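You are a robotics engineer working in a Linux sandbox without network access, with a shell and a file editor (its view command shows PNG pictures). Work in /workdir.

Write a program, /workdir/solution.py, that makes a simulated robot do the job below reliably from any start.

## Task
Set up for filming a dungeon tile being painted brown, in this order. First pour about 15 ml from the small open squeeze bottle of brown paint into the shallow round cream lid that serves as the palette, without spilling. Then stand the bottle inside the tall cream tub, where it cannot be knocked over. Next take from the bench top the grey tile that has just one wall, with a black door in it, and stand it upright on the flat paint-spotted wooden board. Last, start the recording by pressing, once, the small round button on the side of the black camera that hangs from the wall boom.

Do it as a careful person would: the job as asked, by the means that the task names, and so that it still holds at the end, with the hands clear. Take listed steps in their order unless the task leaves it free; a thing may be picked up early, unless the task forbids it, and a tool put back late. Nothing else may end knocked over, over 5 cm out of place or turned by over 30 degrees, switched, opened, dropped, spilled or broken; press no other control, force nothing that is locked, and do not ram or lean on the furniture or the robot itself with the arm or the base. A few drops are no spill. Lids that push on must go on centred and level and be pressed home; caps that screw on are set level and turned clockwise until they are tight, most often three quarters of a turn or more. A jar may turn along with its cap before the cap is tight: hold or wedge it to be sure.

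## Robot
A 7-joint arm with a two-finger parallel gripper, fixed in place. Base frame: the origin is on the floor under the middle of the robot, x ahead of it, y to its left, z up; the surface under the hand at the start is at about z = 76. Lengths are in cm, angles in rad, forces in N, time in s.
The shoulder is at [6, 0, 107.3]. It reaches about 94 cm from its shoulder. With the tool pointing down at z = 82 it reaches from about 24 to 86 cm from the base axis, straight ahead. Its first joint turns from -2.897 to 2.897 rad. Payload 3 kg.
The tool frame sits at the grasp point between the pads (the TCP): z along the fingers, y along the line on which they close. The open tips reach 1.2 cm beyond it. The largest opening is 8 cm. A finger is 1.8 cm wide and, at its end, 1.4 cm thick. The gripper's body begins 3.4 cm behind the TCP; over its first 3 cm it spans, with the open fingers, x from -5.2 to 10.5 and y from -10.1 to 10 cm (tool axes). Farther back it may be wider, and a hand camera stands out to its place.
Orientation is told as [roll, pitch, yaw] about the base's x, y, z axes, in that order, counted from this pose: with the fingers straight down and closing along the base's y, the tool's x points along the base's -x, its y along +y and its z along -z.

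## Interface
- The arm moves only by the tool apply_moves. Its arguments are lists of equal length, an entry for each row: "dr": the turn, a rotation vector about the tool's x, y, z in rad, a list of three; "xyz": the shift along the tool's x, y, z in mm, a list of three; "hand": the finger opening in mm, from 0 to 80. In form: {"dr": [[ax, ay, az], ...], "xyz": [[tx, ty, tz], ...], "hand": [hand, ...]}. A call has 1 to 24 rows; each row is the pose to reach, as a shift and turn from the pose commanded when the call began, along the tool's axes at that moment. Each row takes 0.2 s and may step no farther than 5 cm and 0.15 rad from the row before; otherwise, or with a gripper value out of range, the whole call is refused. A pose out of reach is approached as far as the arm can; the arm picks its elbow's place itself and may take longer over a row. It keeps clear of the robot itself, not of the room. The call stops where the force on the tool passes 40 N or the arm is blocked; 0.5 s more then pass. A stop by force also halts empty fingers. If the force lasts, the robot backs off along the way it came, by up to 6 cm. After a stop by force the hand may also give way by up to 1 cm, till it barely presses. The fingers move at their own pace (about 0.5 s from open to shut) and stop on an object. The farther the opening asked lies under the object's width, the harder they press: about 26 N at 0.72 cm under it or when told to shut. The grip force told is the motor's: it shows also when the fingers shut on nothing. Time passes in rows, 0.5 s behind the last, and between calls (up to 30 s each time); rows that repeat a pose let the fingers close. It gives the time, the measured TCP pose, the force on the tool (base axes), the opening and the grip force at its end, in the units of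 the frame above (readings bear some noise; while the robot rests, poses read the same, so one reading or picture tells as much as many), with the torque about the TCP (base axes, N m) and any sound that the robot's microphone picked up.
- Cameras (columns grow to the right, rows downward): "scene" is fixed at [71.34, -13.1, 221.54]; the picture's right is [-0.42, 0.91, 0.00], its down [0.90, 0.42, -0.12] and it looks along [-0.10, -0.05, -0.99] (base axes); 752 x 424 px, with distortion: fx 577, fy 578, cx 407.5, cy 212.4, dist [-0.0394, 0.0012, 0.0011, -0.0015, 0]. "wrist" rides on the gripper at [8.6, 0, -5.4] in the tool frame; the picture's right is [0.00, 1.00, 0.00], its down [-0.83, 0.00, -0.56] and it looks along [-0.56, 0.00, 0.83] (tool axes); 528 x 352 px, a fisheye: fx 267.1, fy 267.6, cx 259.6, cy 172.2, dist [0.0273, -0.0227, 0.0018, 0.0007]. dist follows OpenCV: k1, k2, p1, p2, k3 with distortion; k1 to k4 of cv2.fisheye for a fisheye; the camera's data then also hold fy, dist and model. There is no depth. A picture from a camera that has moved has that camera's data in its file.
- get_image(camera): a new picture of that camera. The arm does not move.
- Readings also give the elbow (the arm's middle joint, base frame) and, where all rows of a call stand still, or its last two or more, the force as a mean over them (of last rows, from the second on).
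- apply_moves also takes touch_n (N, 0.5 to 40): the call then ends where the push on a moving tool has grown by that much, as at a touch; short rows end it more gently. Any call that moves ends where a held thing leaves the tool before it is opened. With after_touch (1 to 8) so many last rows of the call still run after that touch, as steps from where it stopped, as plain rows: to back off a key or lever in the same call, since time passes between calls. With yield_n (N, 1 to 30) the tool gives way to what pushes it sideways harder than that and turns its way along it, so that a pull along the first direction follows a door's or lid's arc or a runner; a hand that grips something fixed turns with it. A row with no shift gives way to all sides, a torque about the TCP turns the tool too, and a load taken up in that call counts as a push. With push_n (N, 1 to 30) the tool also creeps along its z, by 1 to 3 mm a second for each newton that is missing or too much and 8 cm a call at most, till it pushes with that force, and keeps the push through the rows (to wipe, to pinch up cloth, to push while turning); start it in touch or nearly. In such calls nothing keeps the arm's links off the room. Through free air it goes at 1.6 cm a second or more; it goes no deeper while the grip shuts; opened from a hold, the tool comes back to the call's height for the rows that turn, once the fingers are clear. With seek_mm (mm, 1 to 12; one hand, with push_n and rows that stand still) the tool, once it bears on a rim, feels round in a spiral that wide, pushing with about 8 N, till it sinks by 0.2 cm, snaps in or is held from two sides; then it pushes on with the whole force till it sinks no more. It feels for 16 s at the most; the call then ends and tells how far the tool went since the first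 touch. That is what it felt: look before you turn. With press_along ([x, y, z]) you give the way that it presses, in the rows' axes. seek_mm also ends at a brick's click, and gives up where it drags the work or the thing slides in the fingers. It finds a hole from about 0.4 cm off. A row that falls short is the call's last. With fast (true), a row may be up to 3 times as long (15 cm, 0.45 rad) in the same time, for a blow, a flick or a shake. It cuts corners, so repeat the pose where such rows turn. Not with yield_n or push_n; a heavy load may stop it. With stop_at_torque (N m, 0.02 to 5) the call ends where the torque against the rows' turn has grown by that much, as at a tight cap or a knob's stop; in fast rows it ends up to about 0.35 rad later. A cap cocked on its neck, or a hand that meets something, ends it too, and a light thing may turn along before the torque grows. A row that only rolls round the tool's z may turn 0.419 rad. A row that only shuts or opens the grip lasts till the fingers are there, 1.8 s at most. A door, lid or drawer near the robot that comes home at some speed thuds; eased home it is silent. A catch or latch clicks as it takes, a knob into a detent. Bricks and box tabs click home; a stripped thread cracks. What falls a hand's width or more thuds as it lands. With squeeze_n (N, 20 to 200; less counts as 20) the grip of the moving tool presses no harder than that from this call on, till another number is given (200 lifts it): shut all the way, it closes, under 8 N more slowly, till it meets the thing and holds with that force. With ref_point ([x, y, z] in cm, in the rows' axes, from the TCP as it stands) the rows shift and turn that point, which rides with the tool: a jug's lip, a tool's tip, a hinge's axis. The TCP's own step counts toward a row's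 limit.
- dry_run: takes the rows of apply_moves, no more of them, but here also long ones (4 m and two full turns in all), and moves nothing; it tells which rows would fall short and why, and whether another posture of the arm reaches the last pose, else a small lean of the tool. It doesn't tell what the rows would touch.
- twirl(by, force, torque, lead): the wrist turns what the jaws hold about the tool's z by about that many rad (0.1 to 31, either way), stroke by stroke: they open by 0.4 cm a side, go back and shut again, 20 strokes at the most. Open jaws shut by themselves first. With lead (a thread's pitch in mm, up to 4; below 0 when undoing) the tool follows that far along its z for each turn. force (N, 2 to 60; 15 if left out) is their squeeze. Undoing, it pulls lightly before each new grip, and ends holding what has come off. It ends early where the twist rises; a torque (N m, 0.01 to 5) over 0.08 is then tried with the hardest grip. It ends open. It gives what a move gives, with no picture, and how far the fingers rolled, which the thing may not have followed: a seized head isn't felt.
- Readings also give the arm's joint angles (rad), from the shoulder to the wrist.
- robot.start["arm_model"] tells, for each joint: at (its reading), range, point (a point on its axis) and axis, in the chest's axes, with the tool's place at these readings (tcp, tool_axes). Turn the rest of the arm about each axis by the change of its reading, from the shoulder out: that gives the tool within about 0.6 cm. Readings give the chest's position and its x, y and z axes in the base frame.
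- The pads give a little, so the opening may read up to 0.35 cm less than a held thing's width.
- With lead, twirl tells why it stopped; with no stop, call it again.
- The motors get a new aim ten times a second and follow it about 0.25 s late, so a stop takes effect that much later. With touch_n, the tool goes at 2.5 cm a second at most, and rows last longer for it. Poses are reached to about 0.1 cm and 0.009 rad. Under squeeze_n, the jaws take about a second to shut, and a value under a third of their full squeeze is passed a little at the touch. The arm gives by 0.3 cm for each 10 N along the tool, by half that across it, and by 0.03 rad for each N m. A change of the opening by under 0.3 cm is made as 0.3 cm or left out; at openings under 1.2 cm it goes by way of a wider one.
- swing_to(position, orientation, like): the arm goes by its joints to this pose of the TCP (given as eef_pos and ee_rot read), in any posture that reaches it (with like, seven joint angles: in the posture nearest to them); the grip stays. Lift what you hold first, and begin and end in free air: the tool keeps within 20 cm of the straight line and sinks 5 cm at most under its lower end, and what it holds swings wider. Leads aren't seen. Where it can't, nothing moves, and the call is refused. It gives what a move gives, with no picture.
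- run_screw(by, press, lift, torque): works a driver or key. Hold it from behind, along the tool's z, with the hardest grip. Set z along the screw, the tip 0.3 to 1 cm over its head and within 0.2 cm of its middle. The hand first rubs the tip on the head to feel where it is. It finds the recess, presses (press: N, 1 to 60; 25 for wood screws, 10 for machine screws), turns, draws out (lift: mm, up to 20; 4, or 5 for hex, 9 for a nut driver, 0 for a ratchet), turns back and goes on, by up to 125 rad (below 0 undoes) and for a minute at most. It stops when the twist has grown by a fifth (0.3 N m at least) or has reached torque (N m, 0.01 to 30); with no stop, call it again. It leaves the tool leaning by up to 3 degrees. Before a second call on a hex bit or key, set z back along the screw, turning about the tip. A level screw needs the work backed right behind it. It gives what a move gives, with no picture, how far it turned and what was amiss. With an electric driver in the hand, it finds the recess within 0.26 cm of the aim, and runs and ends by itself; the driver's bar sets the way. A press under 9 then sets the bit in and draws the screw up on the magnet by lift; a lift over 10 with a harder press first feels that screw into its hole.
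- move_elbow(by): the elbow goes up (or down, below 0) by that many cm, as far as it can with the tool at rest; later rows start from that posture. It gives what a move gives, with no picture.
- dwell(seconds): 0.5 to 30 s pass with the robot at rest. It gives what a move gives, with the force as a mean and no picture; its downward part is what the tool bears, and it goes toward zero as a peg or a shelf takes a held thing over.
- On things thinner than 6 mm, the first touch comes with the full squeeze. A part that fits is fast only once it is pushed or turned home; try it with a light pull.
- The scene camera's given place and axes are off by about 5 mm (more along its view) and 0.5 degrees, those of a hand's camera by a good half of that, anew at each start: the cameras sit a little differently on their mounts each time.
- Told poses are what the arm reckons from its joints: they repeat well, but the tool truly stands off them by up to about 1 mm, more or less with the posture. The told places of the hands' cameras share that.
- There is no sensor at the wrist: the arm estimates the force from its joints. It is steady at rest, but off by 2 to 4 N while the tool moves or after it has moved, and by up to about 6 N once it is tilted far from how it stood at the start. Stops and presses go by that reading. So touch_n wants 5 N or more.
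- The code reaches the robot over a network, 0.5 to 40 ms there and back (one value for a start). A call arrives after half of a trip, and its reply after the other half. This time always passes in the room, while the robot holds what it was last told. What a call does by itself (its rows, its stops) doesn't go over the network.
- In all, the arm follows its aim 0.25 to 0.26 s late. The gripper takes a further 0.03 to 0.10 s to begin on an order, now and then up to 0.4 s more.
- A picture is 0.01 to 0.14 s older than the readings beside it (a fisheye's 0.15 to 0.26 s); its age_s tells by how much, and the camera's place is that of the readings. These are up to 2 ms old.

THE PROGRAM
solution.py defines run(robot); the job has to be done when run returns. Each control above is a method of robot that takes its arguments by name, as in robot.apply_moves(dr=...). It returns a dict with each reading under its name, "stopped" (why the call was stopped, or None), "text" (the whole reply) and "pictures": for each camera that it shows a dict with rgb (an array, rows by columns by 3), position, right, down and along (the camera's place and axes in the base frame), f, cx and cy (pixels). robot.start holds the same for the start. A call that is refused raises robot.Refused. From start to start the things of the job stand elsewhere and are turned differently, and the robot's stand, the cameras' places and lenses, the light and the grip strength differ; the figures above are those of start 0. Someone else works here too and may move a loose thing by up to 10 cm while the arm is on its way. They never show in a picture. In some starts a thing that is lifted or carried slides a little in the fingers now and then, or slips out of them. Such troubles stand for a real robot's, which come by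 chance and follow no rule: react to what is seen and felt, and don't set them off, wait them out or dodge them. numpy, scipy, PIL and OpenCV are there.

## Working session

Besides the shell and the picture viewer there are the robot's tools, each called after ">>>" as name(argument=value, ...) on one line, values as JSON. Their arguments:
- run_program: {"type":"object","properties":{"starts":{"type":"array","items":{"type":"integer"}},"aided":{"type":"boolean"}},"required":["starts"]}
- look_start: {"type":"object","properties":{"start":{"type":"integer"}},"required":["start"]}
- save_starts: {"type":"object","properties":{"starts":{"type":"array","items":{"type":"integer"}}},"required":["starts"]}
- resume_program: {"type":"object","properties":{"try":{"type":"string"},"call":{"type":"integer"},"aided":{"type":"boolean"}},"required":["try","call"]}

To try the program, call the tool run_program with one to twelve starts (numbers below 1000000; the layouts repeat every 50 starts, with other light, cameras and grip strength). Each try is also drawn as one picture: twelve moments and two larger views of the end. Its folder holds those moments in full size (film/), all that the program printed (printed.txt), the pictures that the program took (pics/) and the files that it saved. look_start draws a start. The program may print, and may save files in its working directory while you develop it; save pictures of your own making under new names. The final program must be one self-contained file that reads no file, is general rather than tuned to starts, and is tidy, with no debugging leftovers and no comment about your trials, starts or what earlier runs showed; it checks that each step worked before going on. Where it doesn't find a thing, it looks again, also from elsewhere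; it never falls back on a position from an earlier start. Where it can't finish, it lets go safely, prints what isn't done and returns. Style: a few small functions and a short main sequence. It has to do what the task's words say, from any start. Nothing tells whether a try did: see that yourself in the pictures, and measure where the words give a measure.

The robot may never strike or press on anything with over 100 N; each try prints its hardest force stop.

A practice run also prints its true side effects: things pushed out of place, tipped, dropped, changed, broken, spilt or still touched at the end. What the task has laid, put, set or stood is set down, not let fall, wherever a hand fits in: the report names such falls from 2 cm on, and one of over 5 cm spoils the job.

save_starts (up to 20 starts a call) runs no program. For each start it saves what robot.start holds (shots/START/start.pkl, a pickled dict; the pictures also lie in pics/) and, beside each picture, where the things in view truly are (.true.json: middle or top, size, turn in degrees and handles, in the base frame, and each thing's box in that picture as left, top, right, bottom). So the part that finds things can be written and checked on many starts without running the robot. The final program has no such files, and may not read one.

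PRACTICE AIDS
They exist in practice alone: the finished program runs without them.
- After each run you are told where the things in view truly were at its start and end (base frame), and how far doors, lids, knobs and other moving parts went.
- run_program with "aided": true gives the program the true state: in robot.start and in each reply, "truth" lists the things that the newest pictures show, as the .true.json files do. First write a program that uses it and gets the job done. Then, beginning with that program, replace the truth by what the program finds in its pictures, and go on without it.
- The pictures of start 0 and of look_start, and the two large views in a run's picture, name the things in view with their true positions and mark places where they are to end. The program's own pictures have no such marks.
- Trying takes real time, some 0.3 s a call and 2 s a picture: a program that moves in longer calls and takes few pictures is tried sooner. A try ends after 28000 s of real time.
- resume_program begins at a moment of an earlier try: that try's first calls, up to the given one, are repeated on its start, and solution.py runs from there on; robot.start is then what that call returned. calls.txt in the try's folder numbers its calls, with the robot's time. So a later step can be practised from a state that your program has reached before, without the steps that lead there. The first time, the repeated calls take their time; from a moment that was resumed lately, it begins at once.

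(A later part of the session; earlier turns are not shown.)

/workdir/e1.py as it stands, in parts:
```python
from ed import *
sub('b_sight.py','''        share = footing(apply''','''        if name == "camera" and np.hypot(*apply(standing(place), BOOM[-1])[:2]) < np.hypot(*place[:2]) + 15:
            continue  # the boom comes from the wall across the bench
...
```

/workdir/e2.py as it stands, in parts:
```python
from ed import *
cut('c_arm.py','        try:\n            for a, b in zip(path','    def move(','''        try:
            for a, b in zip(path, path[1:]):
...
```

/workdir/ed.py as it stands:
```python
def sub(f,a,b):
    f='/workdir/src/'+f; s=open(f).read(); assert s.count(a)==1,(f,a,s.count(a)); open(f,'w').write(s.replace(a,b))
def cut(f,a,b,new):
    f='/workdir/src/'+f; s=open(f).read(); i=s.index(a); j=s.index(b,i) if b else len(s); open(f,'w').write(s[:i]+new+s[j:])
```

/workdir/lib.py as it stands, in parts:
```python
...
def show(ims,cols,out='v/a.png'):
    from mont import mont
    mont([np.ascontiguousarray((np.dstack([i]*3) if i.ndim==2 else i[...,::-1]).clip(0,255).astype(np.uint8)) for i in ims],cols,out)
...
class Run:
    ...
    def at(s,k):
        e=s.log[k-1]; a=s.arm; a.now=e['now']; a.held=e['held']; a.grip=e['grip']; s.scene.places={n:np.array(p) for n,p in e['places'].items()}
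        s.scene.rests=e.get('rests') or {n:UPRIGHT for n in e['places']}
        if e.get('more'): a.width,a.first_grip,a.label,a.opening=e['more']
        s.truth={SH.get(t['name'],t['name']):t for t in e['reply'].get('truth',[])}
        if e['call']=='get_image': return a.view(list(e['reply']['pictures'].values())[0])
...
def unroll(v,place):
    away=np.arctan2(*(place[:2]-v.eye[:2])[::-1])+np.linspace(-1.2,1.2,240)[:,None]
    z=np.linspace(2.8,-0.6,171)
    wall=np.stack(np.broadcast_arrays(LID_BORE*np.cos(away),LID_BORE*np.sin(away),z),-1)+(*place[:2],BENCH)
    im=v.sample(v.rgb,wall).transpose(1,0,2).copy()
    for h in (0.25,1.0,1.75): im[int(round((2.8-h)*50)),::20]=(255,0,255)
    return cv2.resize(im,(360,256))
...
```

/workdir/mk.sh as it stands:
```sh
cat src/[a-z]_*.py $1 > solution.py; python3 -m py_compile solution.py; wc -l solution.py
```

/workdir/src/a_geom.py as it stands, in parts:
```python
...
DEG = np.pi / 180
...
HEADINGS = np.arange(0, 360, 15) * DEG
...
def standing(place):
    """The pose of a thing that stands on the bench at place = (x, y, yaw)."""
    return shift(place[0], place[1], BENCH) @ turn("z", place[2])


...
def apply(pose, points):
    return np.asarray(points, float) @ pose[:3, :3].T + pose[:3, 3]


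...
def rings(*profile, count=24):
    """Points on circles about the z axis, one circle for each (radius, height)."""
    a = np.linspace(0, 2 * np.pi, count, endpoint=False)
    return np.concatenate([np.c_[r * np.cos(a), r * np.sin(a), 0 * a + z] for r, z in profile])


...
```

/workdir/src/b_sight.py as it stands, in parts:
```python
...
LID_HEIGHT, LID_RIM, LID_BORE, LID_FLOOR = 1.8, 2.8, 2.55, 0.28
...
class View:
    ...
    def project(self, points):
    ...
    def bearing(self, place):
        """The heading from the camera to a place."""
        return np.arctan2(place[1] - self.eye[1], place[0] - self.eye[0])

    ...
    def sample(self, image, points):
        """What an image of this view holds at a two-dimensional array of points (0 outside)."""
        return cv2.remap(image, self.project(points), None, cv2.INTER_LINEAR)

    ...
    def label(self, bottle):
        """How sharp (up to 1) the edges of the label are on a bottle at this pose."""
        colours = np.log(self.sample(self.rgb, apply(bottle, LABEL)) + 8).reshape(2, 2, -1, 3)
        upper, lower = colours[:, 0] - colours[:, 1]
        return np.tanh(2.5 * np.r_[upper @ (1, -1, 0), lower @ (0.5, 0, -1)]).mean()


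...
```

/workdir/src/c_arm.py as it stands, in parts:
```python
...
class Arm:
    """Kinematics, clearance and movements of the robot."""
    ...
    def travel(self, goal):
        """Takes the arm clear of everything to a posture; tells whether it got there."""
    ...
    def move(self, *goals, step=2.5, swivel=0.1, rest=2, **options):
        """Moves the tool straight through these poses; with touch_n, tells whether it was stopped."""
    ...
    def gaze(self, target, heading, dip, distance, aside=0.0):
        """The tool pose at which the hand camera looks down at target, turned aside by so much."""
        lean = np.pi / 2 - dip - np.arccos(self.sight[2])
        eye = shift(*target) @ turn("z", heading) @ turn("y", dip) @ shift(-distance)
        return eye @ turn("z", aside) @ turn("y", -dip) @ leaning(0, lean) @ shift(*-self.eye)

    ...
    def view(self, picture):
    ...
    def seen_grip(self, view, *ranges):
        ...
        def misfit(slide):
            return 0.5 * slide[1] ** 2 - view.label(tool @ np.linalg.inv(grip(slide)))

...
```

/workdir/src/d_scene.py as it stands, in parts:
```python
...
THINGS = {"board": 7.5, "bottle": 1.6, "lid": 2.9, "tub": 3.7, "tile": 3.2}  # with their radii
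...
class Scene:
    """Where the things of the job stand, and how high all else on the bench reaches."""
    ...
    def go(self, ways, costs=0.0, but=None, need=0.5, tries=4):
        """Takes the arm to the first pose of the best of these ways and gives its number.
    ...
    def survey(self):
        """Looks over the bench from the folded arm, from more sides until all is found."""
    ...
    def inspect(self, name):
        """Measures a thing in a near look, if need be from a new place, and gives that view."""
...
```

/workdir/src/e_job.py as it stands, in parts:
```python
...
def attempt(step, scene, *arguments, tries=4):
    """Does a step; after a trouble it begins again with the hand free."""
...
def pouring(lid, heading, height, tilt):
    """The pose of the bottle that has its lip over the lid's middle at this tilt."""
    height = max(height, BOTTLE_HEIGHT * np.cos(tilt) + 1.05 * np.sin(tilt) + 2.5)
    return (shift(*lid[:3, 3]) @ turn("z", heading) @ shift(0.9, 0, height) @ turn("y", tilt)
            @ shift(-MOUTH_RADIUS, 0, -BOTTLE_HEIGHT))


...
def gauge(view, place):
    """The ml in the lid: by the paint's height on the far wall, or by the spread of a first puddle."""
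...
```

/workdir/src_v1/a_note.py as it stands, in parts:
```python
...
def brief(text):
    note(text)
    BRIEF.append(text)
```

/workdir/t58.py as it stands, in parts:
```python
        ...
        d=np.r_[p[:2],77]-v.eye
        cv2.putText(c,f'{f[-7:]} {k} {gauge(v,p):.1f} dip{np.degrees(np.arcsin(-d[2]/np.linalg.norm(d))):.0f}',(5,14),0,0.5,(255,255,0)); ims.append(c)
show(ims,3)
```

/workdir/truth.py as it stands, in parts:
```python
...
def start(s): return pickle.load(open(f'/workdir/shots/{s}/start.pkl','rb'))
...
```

>>> resume_program(try="039_start21", call=27)

```text
start 21: the program ran to its end; ended at 162 s after 10 calls; force stops 0; side effects: spilled 44 ml or g; earth stone is still touched; something was spilt; picture: runs/049_start21/film.png
truly, at the start (base frame, cm): earth stone paint bottle middle [60.3, -40.5, 81.1], turned -84.0 degrees; palette lid middle [42.8, -39.6, 76.9], turned 30.0 degrees; cream mixing tub middle [82.1, -41.6, 80.0], turned -173.0 degrees; single doorway tile middle [52.2, -17.7, 78.9], turned 92.0 degrees; drying board middle [28.6, -24.0, 76.3], turned 111.0 degrees; overhead camera record key middle [46.3, -41.1, 103.5], slid to -0.0 (shut 0.0, open 0.2); overhead camera middle [44.6, -44.0, 102.7], turned to -35.0 degrees (shut -35.0, open 35.0); camera boom middle [72.1, -45.8, 142.0], turned to -12.0 degrees (shut -12.0, open 75.0); earth stone paint bottle cap middle [60.0, -15.0, 77.9], turned -90.0 degrees; blue acrylic bottle cap middle [86.2, -7.7, 96.5], turned -107.0 degrees
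truly, at the end (base frame, cm): earth stone paint bottle middle [30.1, -37.2, 88.5], turned 98.0 degrees; palette lid middle [42.8, -39.6, 76.9], turned 30.0 degrees; cream mixing tub middle [82.1, -41.6, 80.0], turned -173.0 degrees; single doorway tile middle [52.2, -17.7, 78.9], turned 92.0 degrees; drying board middle [28.6, -24.0, 76.3], turned 111.0 degrees; overhead camera middle [44.6, -44.0, 102.7], turned to -35.0 degrees (shut -35.0, open 35.0); used paper towel middle [32.5, -61.0, 76.4], its own corners [[41.8, -57.1, 76.9], [25.2, -54.5, 76.0], [23.3, -65.1, 76.4], [39.8, -67.6, 76.3]], 100% lying open; corner doorway tile middle [51.5, -49.2, 78.9], turned 160.0 degrees; fine paint brush middle [48.8, -61.0, 76.3], turned 86.0 degrees; rinse water cup middle [67.0, -43.6, 81.0], turned -90.0 degrees; castle grey paint bottle cap middle [54.5, -69.5, 87.5], turned -150.0 degrees; castle grey paint bottle middle [54.5, -69.5, 81.2], turned -150.0 degrees; earth stone paint bottle cap middle [60.0, -15.0, 77.9], turned -90.0 degrees
truly, parts that move: overhead camera record key slides from 0 (shut) to 2 (open) mm: -0 at the start, -0 to -0 on the way, -0 at the end; overhead camera turns from -35 (shut) to 35 (open) degrees: -35 at the start, -35 to -35 on the way, -35 at the end; camera boom turns from -12 (shut) to 75 (open) degrees: -12 at the start, -12 to -12 on the way, -12 at the end
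(np.float64(0.12999999999999545), '039_start21', 27)
```

>>> resume_program(try="039_start21", call=38)

```text
start 21: the program ran to its end; ended at 186 s after 10 calls; force stops 0; side effects: spilled 36 ml or g; earth stone is still touched; something was spilt; picture: runs/050_start21/film.png
truly, at the start (base frame, cm): earth stone paint bottle middle [60.3, -40.5, 81.1], turned -84.0 degrees; palette lid middle [42.8, -39.6, 76.9], turned 30.0 degrees; cream mixing tub middle [82.1, -41.6, 80.0], turned -173.0 degrees; single doorway tile middle [52.2, -17.7, 78.9], turned 92.0 degrees; drying board middle [28.6, -24.0, 76.3], turned 111.0 degrees; overhead camera record key middle [46.3, -41.1, 103.5], slid to -0.0 (shut 0.0, open 0.2); overhead camera middle [44.6, -44.0, 102.7], turned to -35.0 degrees (shut -35.0, open 35.0); camera boom middle [72.1, -45.8, 142.0], turned to -12.0 degrees (shut -12.0, open 75.0); earth stone paint bottle cap middle [60.0, -15.0, 77.9], turned -90.0 degrees; blue acrylic bottle cap middle [86.2, -7.7, 96.5], turned -107.0 degrees
truly, at the end (base frame, cm): earth stone paint bottle middle [30.1, -37.2, 88.4], turned 98.0 degrees; palette lid middle [42.8, -39.6, 76.9], turned 30.0 degrees; cream mixing tub middle [82.1, -41.6, 80.0], turned -173.0 degrees; single doorway tile middle [52.2, -17.7, 78.9], turned 92.0 degrees; drying board middle [28.6, -24.0, 76.3], turned 111.0 degrees; overhead camera middle [44.6, -44.0, 102.7], turned to -35.0 degrees (shut -35.0, open 35.0); used paper towel middle [32.5, -61.0, 76.4], its own corners [[41.8, -57.1, 76.9], [25.2, -54.5, 76.0], [23.3, -65.1, 76.4], [39.8, -67.6, 76.3]], 100% lying open; corner doorway tile middle [51.5, -49.2, 78.9], turned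 160.0 degrees; fine paint brush middle [48.8, -61.0, 76.3], turned 86.0 degrees; rinse water cup middle [67.0, -43.6, 81.0], turned -90.0 degrees; castle grey paint bottle cap middle [54.5, -69.5, 87.5], turned -150.0 degrees; castle grey paint bottle middle [54.5, -69.5, 81.2], turned -150.0 degrees; earth stone paint bottle cap middle [60.0, -15.0, 77.9], turned -90.0 degrees
truly, parts that move: overhead camera record key slides from 0 (shut) to 2 (open) mm: -0 at the start, -0 to -0 on the way, -0 at the end; overhead camera turns from -35 (shut) to 35 (open) degrees: -35 at the start, -35 to -35 on the way, -35 at the end; camera boom turns from -12 (shut) to 75 (open) degrees: -12 at the start, -12 to -12 on the way, -12 at the end
(np.float64(0.030000000000001137), '039_start21', 38)
```

```bash
cd /workdir && export OMP_NUM_THREADS=1 OPENBLAS_NUM_THREADS=1; cat > t63.py <<'E'
from lib import *
note=lambda *a:None
ims=[]
for f,k in eval(sys.argv[1]):
    r=Run(f); v=r.at(k); p=r.log[k]['places']['lid']; im=v.camera['rgb']
    u=v.project([*p[:2],77.2]); c=cv2.getRectSubPix(im,(130,100),(float(u[0]),float(u[1]))); c=cv2.resize((c*1.4).clip(0,255),None,fx=3,fy=3,interpolation=cv2.INTER_CUBIC)
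    d=np.r_[p[:2],77]-v.eye
    cv2.putText(c,f'{f[-7:]} {k} {gauge(v,p):.1f} dip{np.degrees(np.arcsin(-d[2]/np.linalg.norm(d))):.0f}',(5,14),0,0.5,(255,255,0)); ims.append(c)
    ims.append(cv2.resize((unroll(v,p)*1.4).clip(0,255),(390,300)))
    lid=standing([*p[:2],v.bearing(p)]); z=np.linspace(-1.5,2.4,157); prof=v.sample(v.rgb,apply(lid,[rings((LID_BORE,h),count=150)[np.r_[-20:21]] for h in z])).mean(1)
    g=np.full((300,390,3),255,np.uint8)
    for j,col in enumerate(((255,0,0),(0,160,0),(0,0,255))): cv2.polylines(g,[np.c_[(z+1.5)*100,299-prof[:,j]*1.5].astype(np.int32)],False,col)
    for h in (0,0.5,1,1.5,1.8): cv2.line(g,(int((h+1.5)*100),0),(int((h+1.5)*100),299),(200,200,200))
    ims.append(g)
show(ims,3)
E
python t63.py "[('039_start21',38),('039_start27',51),('039_start23',53),('039_start18',63)]"
```

```text
  covered 1.0 rim 2.79 level 1.03
  covered 0.4 rim 2.84 level 0.77
  covered 1.0 rim 2.77 level 0.74
  covered 1.0 rim 2.8 level 1.14
```

View /workdir/v/a.png

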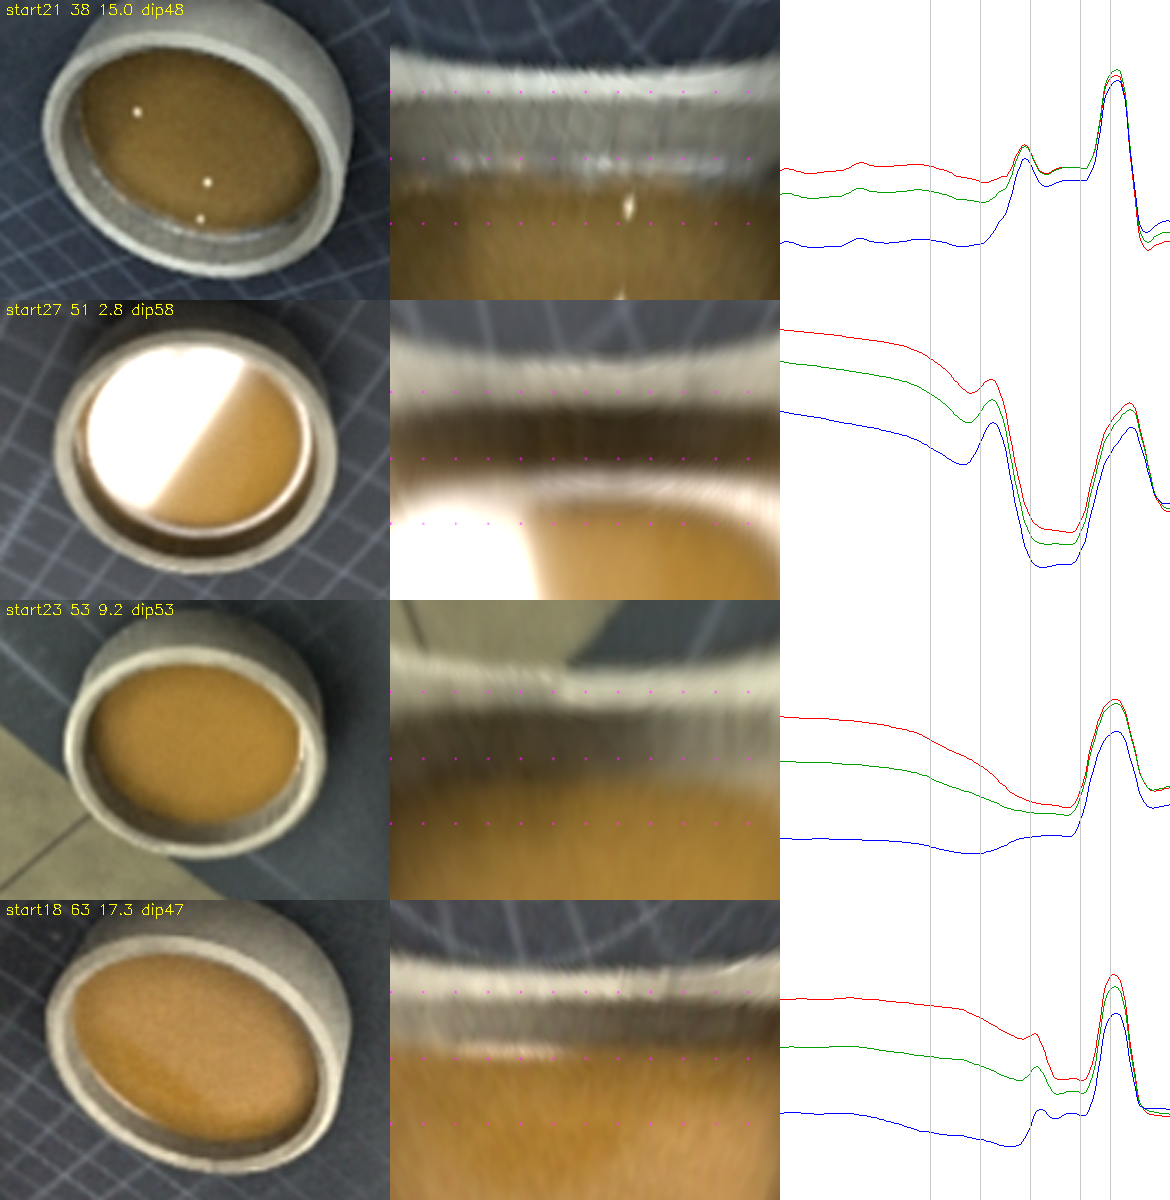

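```bash
cd /workdir && cat > e3.py <<'E'
from ed import *
sub('b_sight.py','lower @ (0.5, 0, -1)','lower @ (1, -0.5, -0.6)')
sub('c_arm.py','return 0.5 * slide[1] ** 2 - view','return 0.1 * slide[0] ** 2 + 0.5 * slide[1] ** 2 - view')
E
python e3.py; cat > dev_dump.py <<'E'

def dump(scene):
    arm=scene.arm; lid=scene.places['lid']
    def way(x,y,h): return [pouring(standing([x,y,0]),h,9,t*DEG)@arm.grip for t in (45,70,95,110,125)]
    options=[(lid[0]+d*np.cos(a),lid[1]+d*np.sin(a),h) for d in (14,22,30) for a in HEADINGS[::2] for h in HEADINGS[::2]]
    ok=lambda x,y: scene.heights[int(x)+115-4:int(x)+115+5,int(y)+115-4:int(y)+115+5].max()<2 and np.hypot(x,y)>45 and all(np.hypot(x-p[0],y-p[1])>THINGS.get(n,0)+6 for n,p in scene.places.items() if n!='camera')
    options=[o for o in options if ok(*o[:2])]
    o=options[scene.go([way(*o) for o in options],tries=2)]
    arm.move(*way(*o))
    for _ in range(2): arm.robot.dwell(seconds=25)
E
cat > ex14.py <<'E'

def run(robot):
    scene=Scene(Arm(robot)); scene.survey(); attempt(hold_bottle,scene); dump(scene)
E
sh mk.sh "dev_dump.py ex14.py dev_log.py"
```

```text
1320 solution.py
```

>>> run_program(starts=[28,29,30,31,32,133,234,335], aided=true)

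```text
start 28: the program ran to its end; ended at 129 s after 33 calls; force stops 0; side effects: spilled 44 ml or g; earth stone is still touched; something was spilt; picture: runs/051_start28/film.png
truly, at the start (base frame, cm): earth stone paint bottle middle [84.1, 30.6, 81.1], turned 178.0 degrees; palette lid middle [65.5, 3.7, 76.9], turned -158.0 degrees; cream mixing tub middle [85.0, 42.0, 80.0], turned 83.0 degrees; single doorway tile middle [46.5, 27.7, 78.9], turned 45.0 degrees; drying board middle [59.1, 17.4, 76.3], turned 144.0 degrees
truly, at the end (base frame, cm): earth stone paint bottle middle [49.6, 1.0, 88.5], turned 63.0 degrees; palette lid middle [65.5, 3.7, 76.9], turned -158.0 degrees; cream mixing tub middle [85.0, 42.0, 80.0], turned 83.0 degrees; single doorway tile middle [46.5, 27.7, 78.9], turned 45.0 degrees; drying board middle [59.1, 17.4, 76.3], turned 144.0 degrees; overhead camera middle [73.3, 4.0, 102.7], turned to -35.0 degrees (shut -35.0, open 35.0); corner doorway tile middle [81.8, 5.2, 78.9], turned -155.0 degrees; used paper towel middle [76.8, -16.6, 76.4], its own corners [[80.6, -7.2, 76.9], [67.0, -17.1, 76.0], [73.1, -26.0, 76.4], [86.5, -16.1, 76.3]], 100% lying open; fine paint brush middle [88.3, -5.1, 76.3], turned 131.0 degrees; rinse water cup middle [88.8, 20.1, 81.0], turned -45.0 degrees
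truly, parts that move: overhead camera turns from -35 (shut) to 35 (open) degrees: -35 at the start, -35 to -35 on the way, -35 at the end; overhead camera record key slides from 0 (shut) to 2 (open) mm: -0 at the start, -0 to -0 on the way, -0 at the end
 | cpu 42

start 29: the program ran to its end; ended at 127 s after 35 calls; force stops 0; side effects: spilled 44 ml or g; earth stone is still touched; something was spilt; picture: runs/051_start29/film.png
truly, at the start (base frame, cm): earth stone paint bottle middle [69.5, -22.5, 81.1], turned 143.0 degrees; palette lid middle [64.1, -46.3, 76.9], turned 4.0 degrees; cream mixing tub middle [80.0, -28.5, 80.0], turned -112.0 degrees; single doorway tile middle [52.8, -37.3, 78.9], turned -41.0 degrees; drying board middle [47.6, -21.9, 76.3], turned 162.0 degrees; overhead camera record key middle [61.3, -46.1, 103.5], slid to -0.0 (shut 0.0, open 0.2); overhead camera middle [59.6, -49.0, 102.7], turned to -35.0 degrees (shut -35.0, open 35.0)
truly, at the end (base frame, cm): earth stone paint bottle middle [31.1, -48.2, 88.4], turned 92.0 degrees; palette lid middle [64.1, -46.3, 76.9], turned 4.0 degrees; cream mixing tub middle [80.0, -28.5, 80.0], turned -112.0 degrees; single doorway tile middle [52.8, -37.3, 78.9], turned -41.0 degrees; drying board middle [47.6, -21.9, 76.3], turned 162.0 degrees; overhead camera record key middle [61.3, -46.1, 103.5], slid to -0.0 (shut 0.0, open 0.2); used paper towel middle [47.5, -66.0, 76.4], its own corners [[56.8, -62.1, 76.9], [40.2, -59.5, 76.0], [38.3, -70.1, 76.4], [54.8, -72.6, 76.3]], 100% lying open; overhead camera middle [59.6, -49.0, 102.7], turned to -35.0 degrees (shut -35.0, open 35.0); corner doorway tile middle [66.5, -54.2, 78.9], turned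 160.0 degrees; fine paint brush middle [63.8, -66.0, 76.3], turned 86.0 degrees
truly, parts that move: overhead camera record key slides from 0 (shut) to 2 (open) mm: -0 at the start, -0 to -0 on the way, -0 at the end; overhead camera turns from -35 (shut) to 35 (open) degrees: -35 at the start, -35 to -35 on the way, -35 at the end
 | cpu 43

start 30: the program ran to its end; ended at 128 s after 35 calls; force stops 0; side effects: spilled 44 ml or g; earth stone is still touched; something was spilt; picture: runs/051_start30/film.png
truly, at the start (base frame, cm): earth stone paint bottle middle [23.3, 54.5, 81.1], turned 91.0 degrees; palette lid middle [48.9, 46.1, 76.9], turned 123.0 degrees; cream mixing tub middle [48.9, 61.3, 80.0], turned 25.0 degrees; single doorway tile middle [36.8, 65.8, 78.9], turned -93.0 degrees; drying board middle [30.8, 38.6, 76.3], turned -70.0 degrees; overhead camera record key middle [51.1, 56.3, 103.5], slid to -0.0 (shut 0.0, open 0.2); overhead camera middle [54.0, 54.6, 102.7], turned to -35.0 degrees (shut -35.0, open 35.0)
truly, at the end (base frame, cm): earth stone paint bottle middle [51.6, 30.8, 88.8], turned 40.0 degrees; palette lid middle [48.9, 46.1, 76.9], turned 123.0 degrees; cream mixing tub middle [48.9, 61.3, 80.0], turned 25.0 degrees; single doorway tile middle [36.8, 65.8, 78.9], turned -93.0 degrees; drying board middle [30.8, 38.6, 76.3], turned -70.0 degrees; used paper towel middle [71.0, 42.5, 76.4], its own corners [[67.1, 51.8, 76.9], [64.5, 35.2, 76.0], [75.1, 33.3, 76.4], [77.6, 49.8, 76.3]], 100% lying open; overhead camera middle [54.0, 54.6, 102.7], turned to -35.0 degrees (shut -35.0, open 35.0); corner doorway tile middle [59.2, 61.5, 78.9], turned -110.0 degrees; fine paint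 brush middle [71.0, 58.8, 76.3], turned 176.0 degrees; castle grey paint bottle cap middle [79.5, 64.5, 87.5], turned -60.0 degrees; castle grey paint bottle middle [79.5, 64.5, 81.2], turned -60.0 degrees
truly, parts that move: overhead camera record key slides from 0 (shut) to 2 (open) mm: -0 at the start, -0 to -0 on the way, -0 at the end; overhead camera turns from -35 (shut) to 35 (open) degrees: -35 at the start, -35 to -35 on the way, -35 at the end
 | cpu 50

start 31: the program ran to its end; ended at 69 s after 28 calls; force stops 0; side effects: earth stone is still touched; picture: runs/051_start31/film.png
truly, at the start (base frame, cm): earth stone paint bottle middle [74.6, 47.2, 81.1], turned 65.0 degrees; palette lid middle [68.2, 30.8, 76.9], turned -128.0 degrees; cream mixing tub middle [56.2, 39.0, 80.0], turned 31.0 degrees; single doorway tile middle [45.3, 42.1, 78.9], turned -55.0 degrees; drying board middle [42.4, 23.8, 76.3], turned 105.0 degrees; overhead camera middle [62.7, 21.6, 102.7], turned to -35.0 degrees (shut -35.0, open 35.0)
truly, at the end (base frame, cm): earth stone paint bottle middle [74.7, 47.1, 87.0], turned 66.0 degrees; palette lid middle [68.2, 30.8, 76.9], turned -128.0 degrees; cream mixing tub middle [56.2, 39.0, 80.0], turned 31.0 degrees; single doorway tile middle [45.3, 42.1, 78.9], turned -55.0 degrees; drying board middle [42.4, 23.8, 76.3], turned 105.0 degrees; rinse water cup middle [78.2, 37.8, 81.0], turned -45.0 degrees; clear mixing cup middle [93.5, 60.1, 83.8], turned -45.0 degrees; gold paint bottle middle [85.7, 68.6, 86.4], turned -9.0 degrees; clear mixing cup middle [93.5, 60.1, 82.4], turned -45.0 degrees; clear mixing cup middle [93.5, 60.1, 81.0], turned -45.0 degrees; clear drip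 cup middle [85.5, 69.9, 81.0], turned -45.0 degrees; corner doorway tile middle [71.2, 22.8, 78.9], turned -155.0 degrees; overhead camera middle [62.7, 21.6, 102.7], turned to -35.0 degrees (shut -35.0, open 35.0); blue acrylic bottle middle [66.4, 76.8, 85.8], turned -62.0 degrees; centre unit first drawer middle [100.3, 72.0, 92.7], slid to -0.0 (shut 0.0, open 11.0); plaster floor cast middle [104.3, 67.0, 82.5], turned -41.0 degrees
truly, parts that move: overhead camera turns from -35 (shut) to 35 (open) degrees: -35 at the start, -35 to -35 on the way, -35 at the end; overhead camera record key slides from 0 (shut) to 2 (open) mm: -0 at the start, -0 to -0 on the way, -0 at the end; camera boom turns from -12 (shut) to 75 (open) degrees: -12 at the start, -12 to -12 on the way, -12 at the end; centre unit first drawer slides from 0 (shut) to 110 (open) mm: -0 at the start, -0 to -0 on the way, -0 at the end
tight | tight | tight | EXC Trouble('no clear way for the arm') dump>go | cpu 54

start 32: the program ran to its end; ended at 124 s after 33 calls; force stops 0; side effects: spilled 44 ml or g; earth stone is still touched; something was spilt; picture: runs/051_start32/film.png
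truly, at the start (base frame, cm): earth stone paint bottle middle [60.1, 27.6, 81.1], turned 140.0 degrees; palette lid middle [84.4, 16.3, 76.9], turned 132.0 degrees; cream mixing tub middle [63.8, 41.0, 80.0], turned -173.0 degrees; single doorway tile middle [78.8, 21.8, 78.9], turned 143.0 degrees; drying board middle [56.5, 14.2, 76.3], turned -10.0 degrees
truly, at the end (base frame, cm): earth stone paint bottle middle [71.7, 14.1, 88.2], turned -110.0 degrees; palette lid middle [84.4, 16.3, 76.9], turned 132.0 degrees; cream mixing tub middle [63.8, 41.0, 80.0], turned -173.0 degrees; single doorway tile middle [78.8, 21.8, 78.9], turned 143.0 degrees; drying board middle [56.5, 14.2, 76.3], turned -10.0 degrees; overhead camera middle [80.3, 4.0, 102.7], turned to -35.0 degrees (shut -35.0, open 35.0); corner doorway tile middle [88.9, 5.2, 78.9], turned -155.0 degrees; rinse water cup middle [95.9, 20.1, 81.0], turned -45.0 degrees; fine paint brush middle [95.3, -5.1, 76.3], turned 131.0 degrees; used paper towel middle [83.8, -16.6, 76.4], its own corners [[87.6, -7.3, 76.9], [74.0, -17.2, 76.0], [80.2, -26.0, 76.4], [93.6, -16.1, 76.3]], 100% lying open; castle grey paint bottle cap middle [105.4, -7.1, 87.5], turned -105.0 degrees; castle grey paint bottle middle [105.4, -7.1, 81.2], turned -105.0 degrees; blue acrylic bottle middle [84.0, 59.1, 85.8], turned -62.0 degrees
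truly, parts that move: overhead camera record key slides from 0 (shut) to 2 (open) mm: -0 at the start, -0 to -0 on the way, -0 at the end; overhead camera turns from -35 (shut) to 35 (open) degrees: -35 at the start, -35 to -35 on the way, -35 at the end
 | cpu 43

start 133: the program ran to its end; ended at 137 s after 39 calls; force stops 0; side effects: spilled 44 ml or g; earth stone is still touched; something was spilt; picture: runs/051_start133/film.png
truly, at the start (base frame, cm): earth stone paint bottle middle [58.0, 40.3, 81.1], turned 134.0 degrees; palette lid middle [43.4, 14.2, 76.9], turned -73.0 degrees; cream mixing tub middle [71.5, 50.7, 80.0], turned -53.0 degrees; single doorway tile middle [28.7, 41.4, 78.9], turned 118.0 degrees; drying board middle [32.4, 24.9, 76.3], turned 47.0 degrees; overhead camera record key middle [54.7, 24.9, 103.5], slid to -0.0 (shut 0.0, open 0.2); overhead camera middle [55.6, 21.7, 102.7], turned to -35.0 degrees (shut -35.0, open 35.0)
truly, at the end (base frame, cm): earth stone paint bottle middle [41.3, 34.4, 88.3], turned 82.0 degrees; palette lid middle [43.4, 14.2, 76.9], turned -73.0 degrees; cream mixing tub middle [71.5, 50.7, 80.0], turned -53.0 degrees; single doorway tile middle [28.7, 41.4, 78.9], turned 118.0 degrees; drying board middle [32.4, 24.9, 76.3], turned 47.0 degrees; overhead camera middle [55.6, 21.7, 102.7], turned to -35.0 degrees (shut -35.0, open 35.0); corner doorway tile middle [64.1, 22.9, 78.9], turned -155.0 degrees; rinse water cup middle [71.1, 37.8, 81.0], turned -45.0 degrees; fine paint brush middle [70.6, 12.6, 76.3], turned 131.0 degrees; used paper towel middle [59.1, 1.1, 76.4], its own corners [[62.9, 10.4, 76.9], [49.3, 0.5, 76.0], [55.4, -8.3, 76.4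], [68.9, 1.6, 76.3]], 100% lying open; blue acrylic bottle middle [59.3, 76.8, 85.8], turned -62.0 degrees; castle grey paint bottle cap middle [80.6, 10.6, 87.5], turned -105.0 degrees; blue acrylic bottle cap middle [59.3, 76.8, 96.5], turned -62.0 degrees
truly, parts that move: overhead camera record key slides from 0 (shut) to 2 (open) mm: -0 at the start, -0 to -0 on the way, -0 at the end; overhead camera turns from -35 (shut) to 35 (open) degrees: -35 at the start, -35 to -35 on the way, -35 at the end; camera boom turns from -12 (shut) to 75 (open) degrees: -12 at the start, -12 to -12 on the way, -12 at the end
 | cpu 41

start 234: the program ran to its end; ended at 131 s after 35 calls; force stops 0; side effects: spilled 44 ml or g; earth stone is still touched; something was spilt; picture: runs/051_start234/film.png
truly, at the start (base frame, cm): earth stone paint bottle middle [25.8, 42.1, 81.1], turned 85.0 degrees; palette lid middle [57.9, 45.3, 76.9], turned -19.0 degrees; cream mixing tub middle [31.5, 86.9, 80.0], turned 46.0 degrees; single doorway tile middle [5.8, 75.2, 78.9], turned 28.0 degrees; drying board middle [7.8, 50.2, 76.3], turned 165.0 degrees; coiled steel cable middle [58.2, -1.2, 105.7]; spare toggle switch middle [68.1, -4.7, 109.3], turned to -20.0 degrees (shut -20.0, open 20.0); overhead camera middle [34.4, 42.9, 102.7], turned to -35.0 degrees (shut -35.0, open 35.0); crumpled grey mailer bag middle [74.9, 3.9, 107.4], its own corners [[65.0, 5.9, 105.8], [74.3, -5.6, 106.2], [84.6, 2.3, 105.6], [75.2, 13.8, 106.2]], 70% lying open; sealed pink model paint middle [82.4, 13.6, 125.8], turned -135.0 degrees; spare switch box middle [69.3, -6.4, 106.8], turned -45.0 degrees; sealed white model paint middle [84.5, 15.6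, 125.8], turned -135.0 degrees; castle grey paint bottle cap middle [59.4, 31.8, 87.5], turned -105.0 degrees; sealed black model paint middle [86.5, 17.6, 125.8], turned -135.0 degrees; sealed brown model paint middle [88.5, 19.6, 125.8], turned -135.0 degrees; long narrow carton middle [75.1, -11.9, 112.1], turned -45.0 degrees
truly, at the end (base frame, cm): earth stone paint bottle middle [34.6, 58.5, 88.4], turned -159.0 degrees; palette lid middle [57.9, 45.3, 76.9], turned -19.0 degrees; cream mixing tub middle [31.5, 86.9, 80.0], turned 46.0 degrees; single doorway tile middle [5.8, 75.2, 78.9], turned 28.0 degrees; drying board middle [7.8, 50.2, 76.3], turned 165.0 degrees; rinse water cup middle [49.9, 59.0, 81.0], turned -45.0 degrees; corner doorway tile middle [42.9, 44.1, 78.9], turned -155.0 degrees; overhead camera middle [34.4, 42.9, 102.7], turned to -35.0 degrees (shut -35.0, open 35.0); fine paint brush middle [49.4, 33.8, 76.3], turned 131.0 degrees; blue acrylic bottle middle [38.1, 98.0, 85.8], turned -62.0 degrees; castle grey paint bottle cap middle [59.4, 31.8, 87.5], turned -105.0 degrees; gold paint bottle middle [57.5, 89.8, 86.4], turned -9.0 degrees; used paper towel middle [37.9, 22.3, 76.4], its own corners [[41.7, 31.6, 76.9], [28.1, 21.7, 76.0], [34.2, 12.9, 76.4], [47.6, 22.8, 76.3]], 100% lying open; castle grey paint bottle middle [59.4, 31.8, 81.2], turned -105.0 degrees; clear mixing cup middle [65.2, 81.3, 83.8], turned -45.0 degrees; clear mixing cup middle [65.2, 81.3, 82.4], turned -45.0 degrees
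truly, parts that move: spare toggle switch turns from -20 (shut) to 20 (open) degrees: -20 at the start, -20 to -20 on the way, -20 at the end; overhead camera turns from -35 (shut) to 35 (open) degrees: -35 at the start, -35 to -35 on the way, -35 at the end
tight | tight | cpu 42

start 335: the program ran to its end; ended at 159 s after 57 calls; force stops 0; side effects: spilled 43 ml or g; earth stone is still touched; something was spilt; picture: runs/051_start335/film.png
truly, at the start (base frame, cm): earth stone paint bottle middle [18.0, -76.1, 81.1], turned -109.0 degrees; palette lid middle [5.3, -75.4, 76.9], turned -34.0 degrees; cream mixing tub middle [33.0, -59.8, 80.0], turned 67.0 degrees; single doorway tile middle [23.8, -55.1, 78.9], turned 113.0 degrees; drying board middle [-1.0, -64.7, 76.3], turned 62.0 degrees
truly, at the end (base frame, cm): earth stone paint bottle middle [-17.7, -61.9, 87.8], turned -89.0 degrees; palette lid middle [5.3, -75.4, 76.9], turned -34.0 degrees; cream mixing tub middle [33.0, -59.8, 80.0], turned 67.0 degrees; single doorway tile middle [23.8, -55.1, 78.9], turned 113.0 degrees; drying board middle [-1.0, -64.7, 76.3], turned 62.0 degrees; overhead camera record key middle [10.8, -75.9, 103.5], slid to -0.0 (shut 0.0, open 0.2); used paper towel middle [-13.1, -80.3, 76.4], its own corners [[-3.7, -84.1, 76.9], [-13.6, -70.5, 76.0], [-22.5, -76.6, 76.4], [-12.6, -90.1, 76.3]], 100% lying open; overhead camera middle [7.5, -76.8, 102.7], turned to -35.0 degrees (shut -35.0, open 35.0); fine paint brush middle [-1.5, -91.8, 76.3], turned 41.0 degrees; corner doorway tile middle [8.7, -85.3, 78.9], turned 115.0 degrees; castle grey paint bottle cap middle [-3.5, -101.8, 87.5], turned 165.0 degrees
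truly, parts that move: overhead camera turns from -35 (shut) to 35 (open) degrees: -35 at the start, -35 to -35 on the way, -35 at the end; overhead camera record key slides from 0 (shut) to 2 (open) mm: -0 at the start, -0 to -0 on the way, -0 at the end; camera boom turns from -12 (shut) to 75 (open) degrees: -12 at the start, -12 to -12 on the way, -12 at the end
STOP 27 take stopped in row 5: the held thing left the tool; the commanded pose is now t | TROUBLE the bottle slipped out of the fingers | found bottle [ 18.8 -76.   76. ] up [0. 0. 1.] | dim bottle [ 0.06 -0.02  0.  ] 0.41 | cpu 43
```

```bash
cd /workdir && sed -i 's/scene.heights\[int(x)+115-4:int(x)+115+5,int(y)+115-4:int(y)+115+5\].max()<2 and np.hypot(x,y)>45/scene.heights[int(x)+115-2:int(x)+115+3,int(y)+115-2:int(y)+115+3].max()<4 and np.hypot(x,y)>38/; s/THINGS.get(n,0)+6/THINGS.get(n,0)+(6 if n=="lid" else 1)/' dev_dump.py && cat > ex15.py <<'E'

def side_look(scene,view):
    joints=scene.arm.joints
    scene.gaze('lid',(17,21,26),view.bearing(scene.places['lid'])); v=scene.inspect('lid')
    scene.arm.travel(joints); return v
def run(robot):
    scene=Scene(Arm(robot)); scene.survey()
    f=86.5+3*(abs(robot.start['pictures']['scene']['position'][2])*7.3%1)
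    for t in (f-6,f-4.5,f-3,f-1.5,f):
        attempt(pour_portion,scene,t); v=attempt(Scene.inspect,scene,'lid'); a=gauge(v,scene.places['lid'])
        b=gauge(side_look(scene,v),scene.places['lid']); brief(f'ml {a:.1f} {b:.1f}')
    dump(scene)
E
sh mk.sh "dev_dump.py ex15.py dev_log.py"
```

```text
1329 solution.py
```

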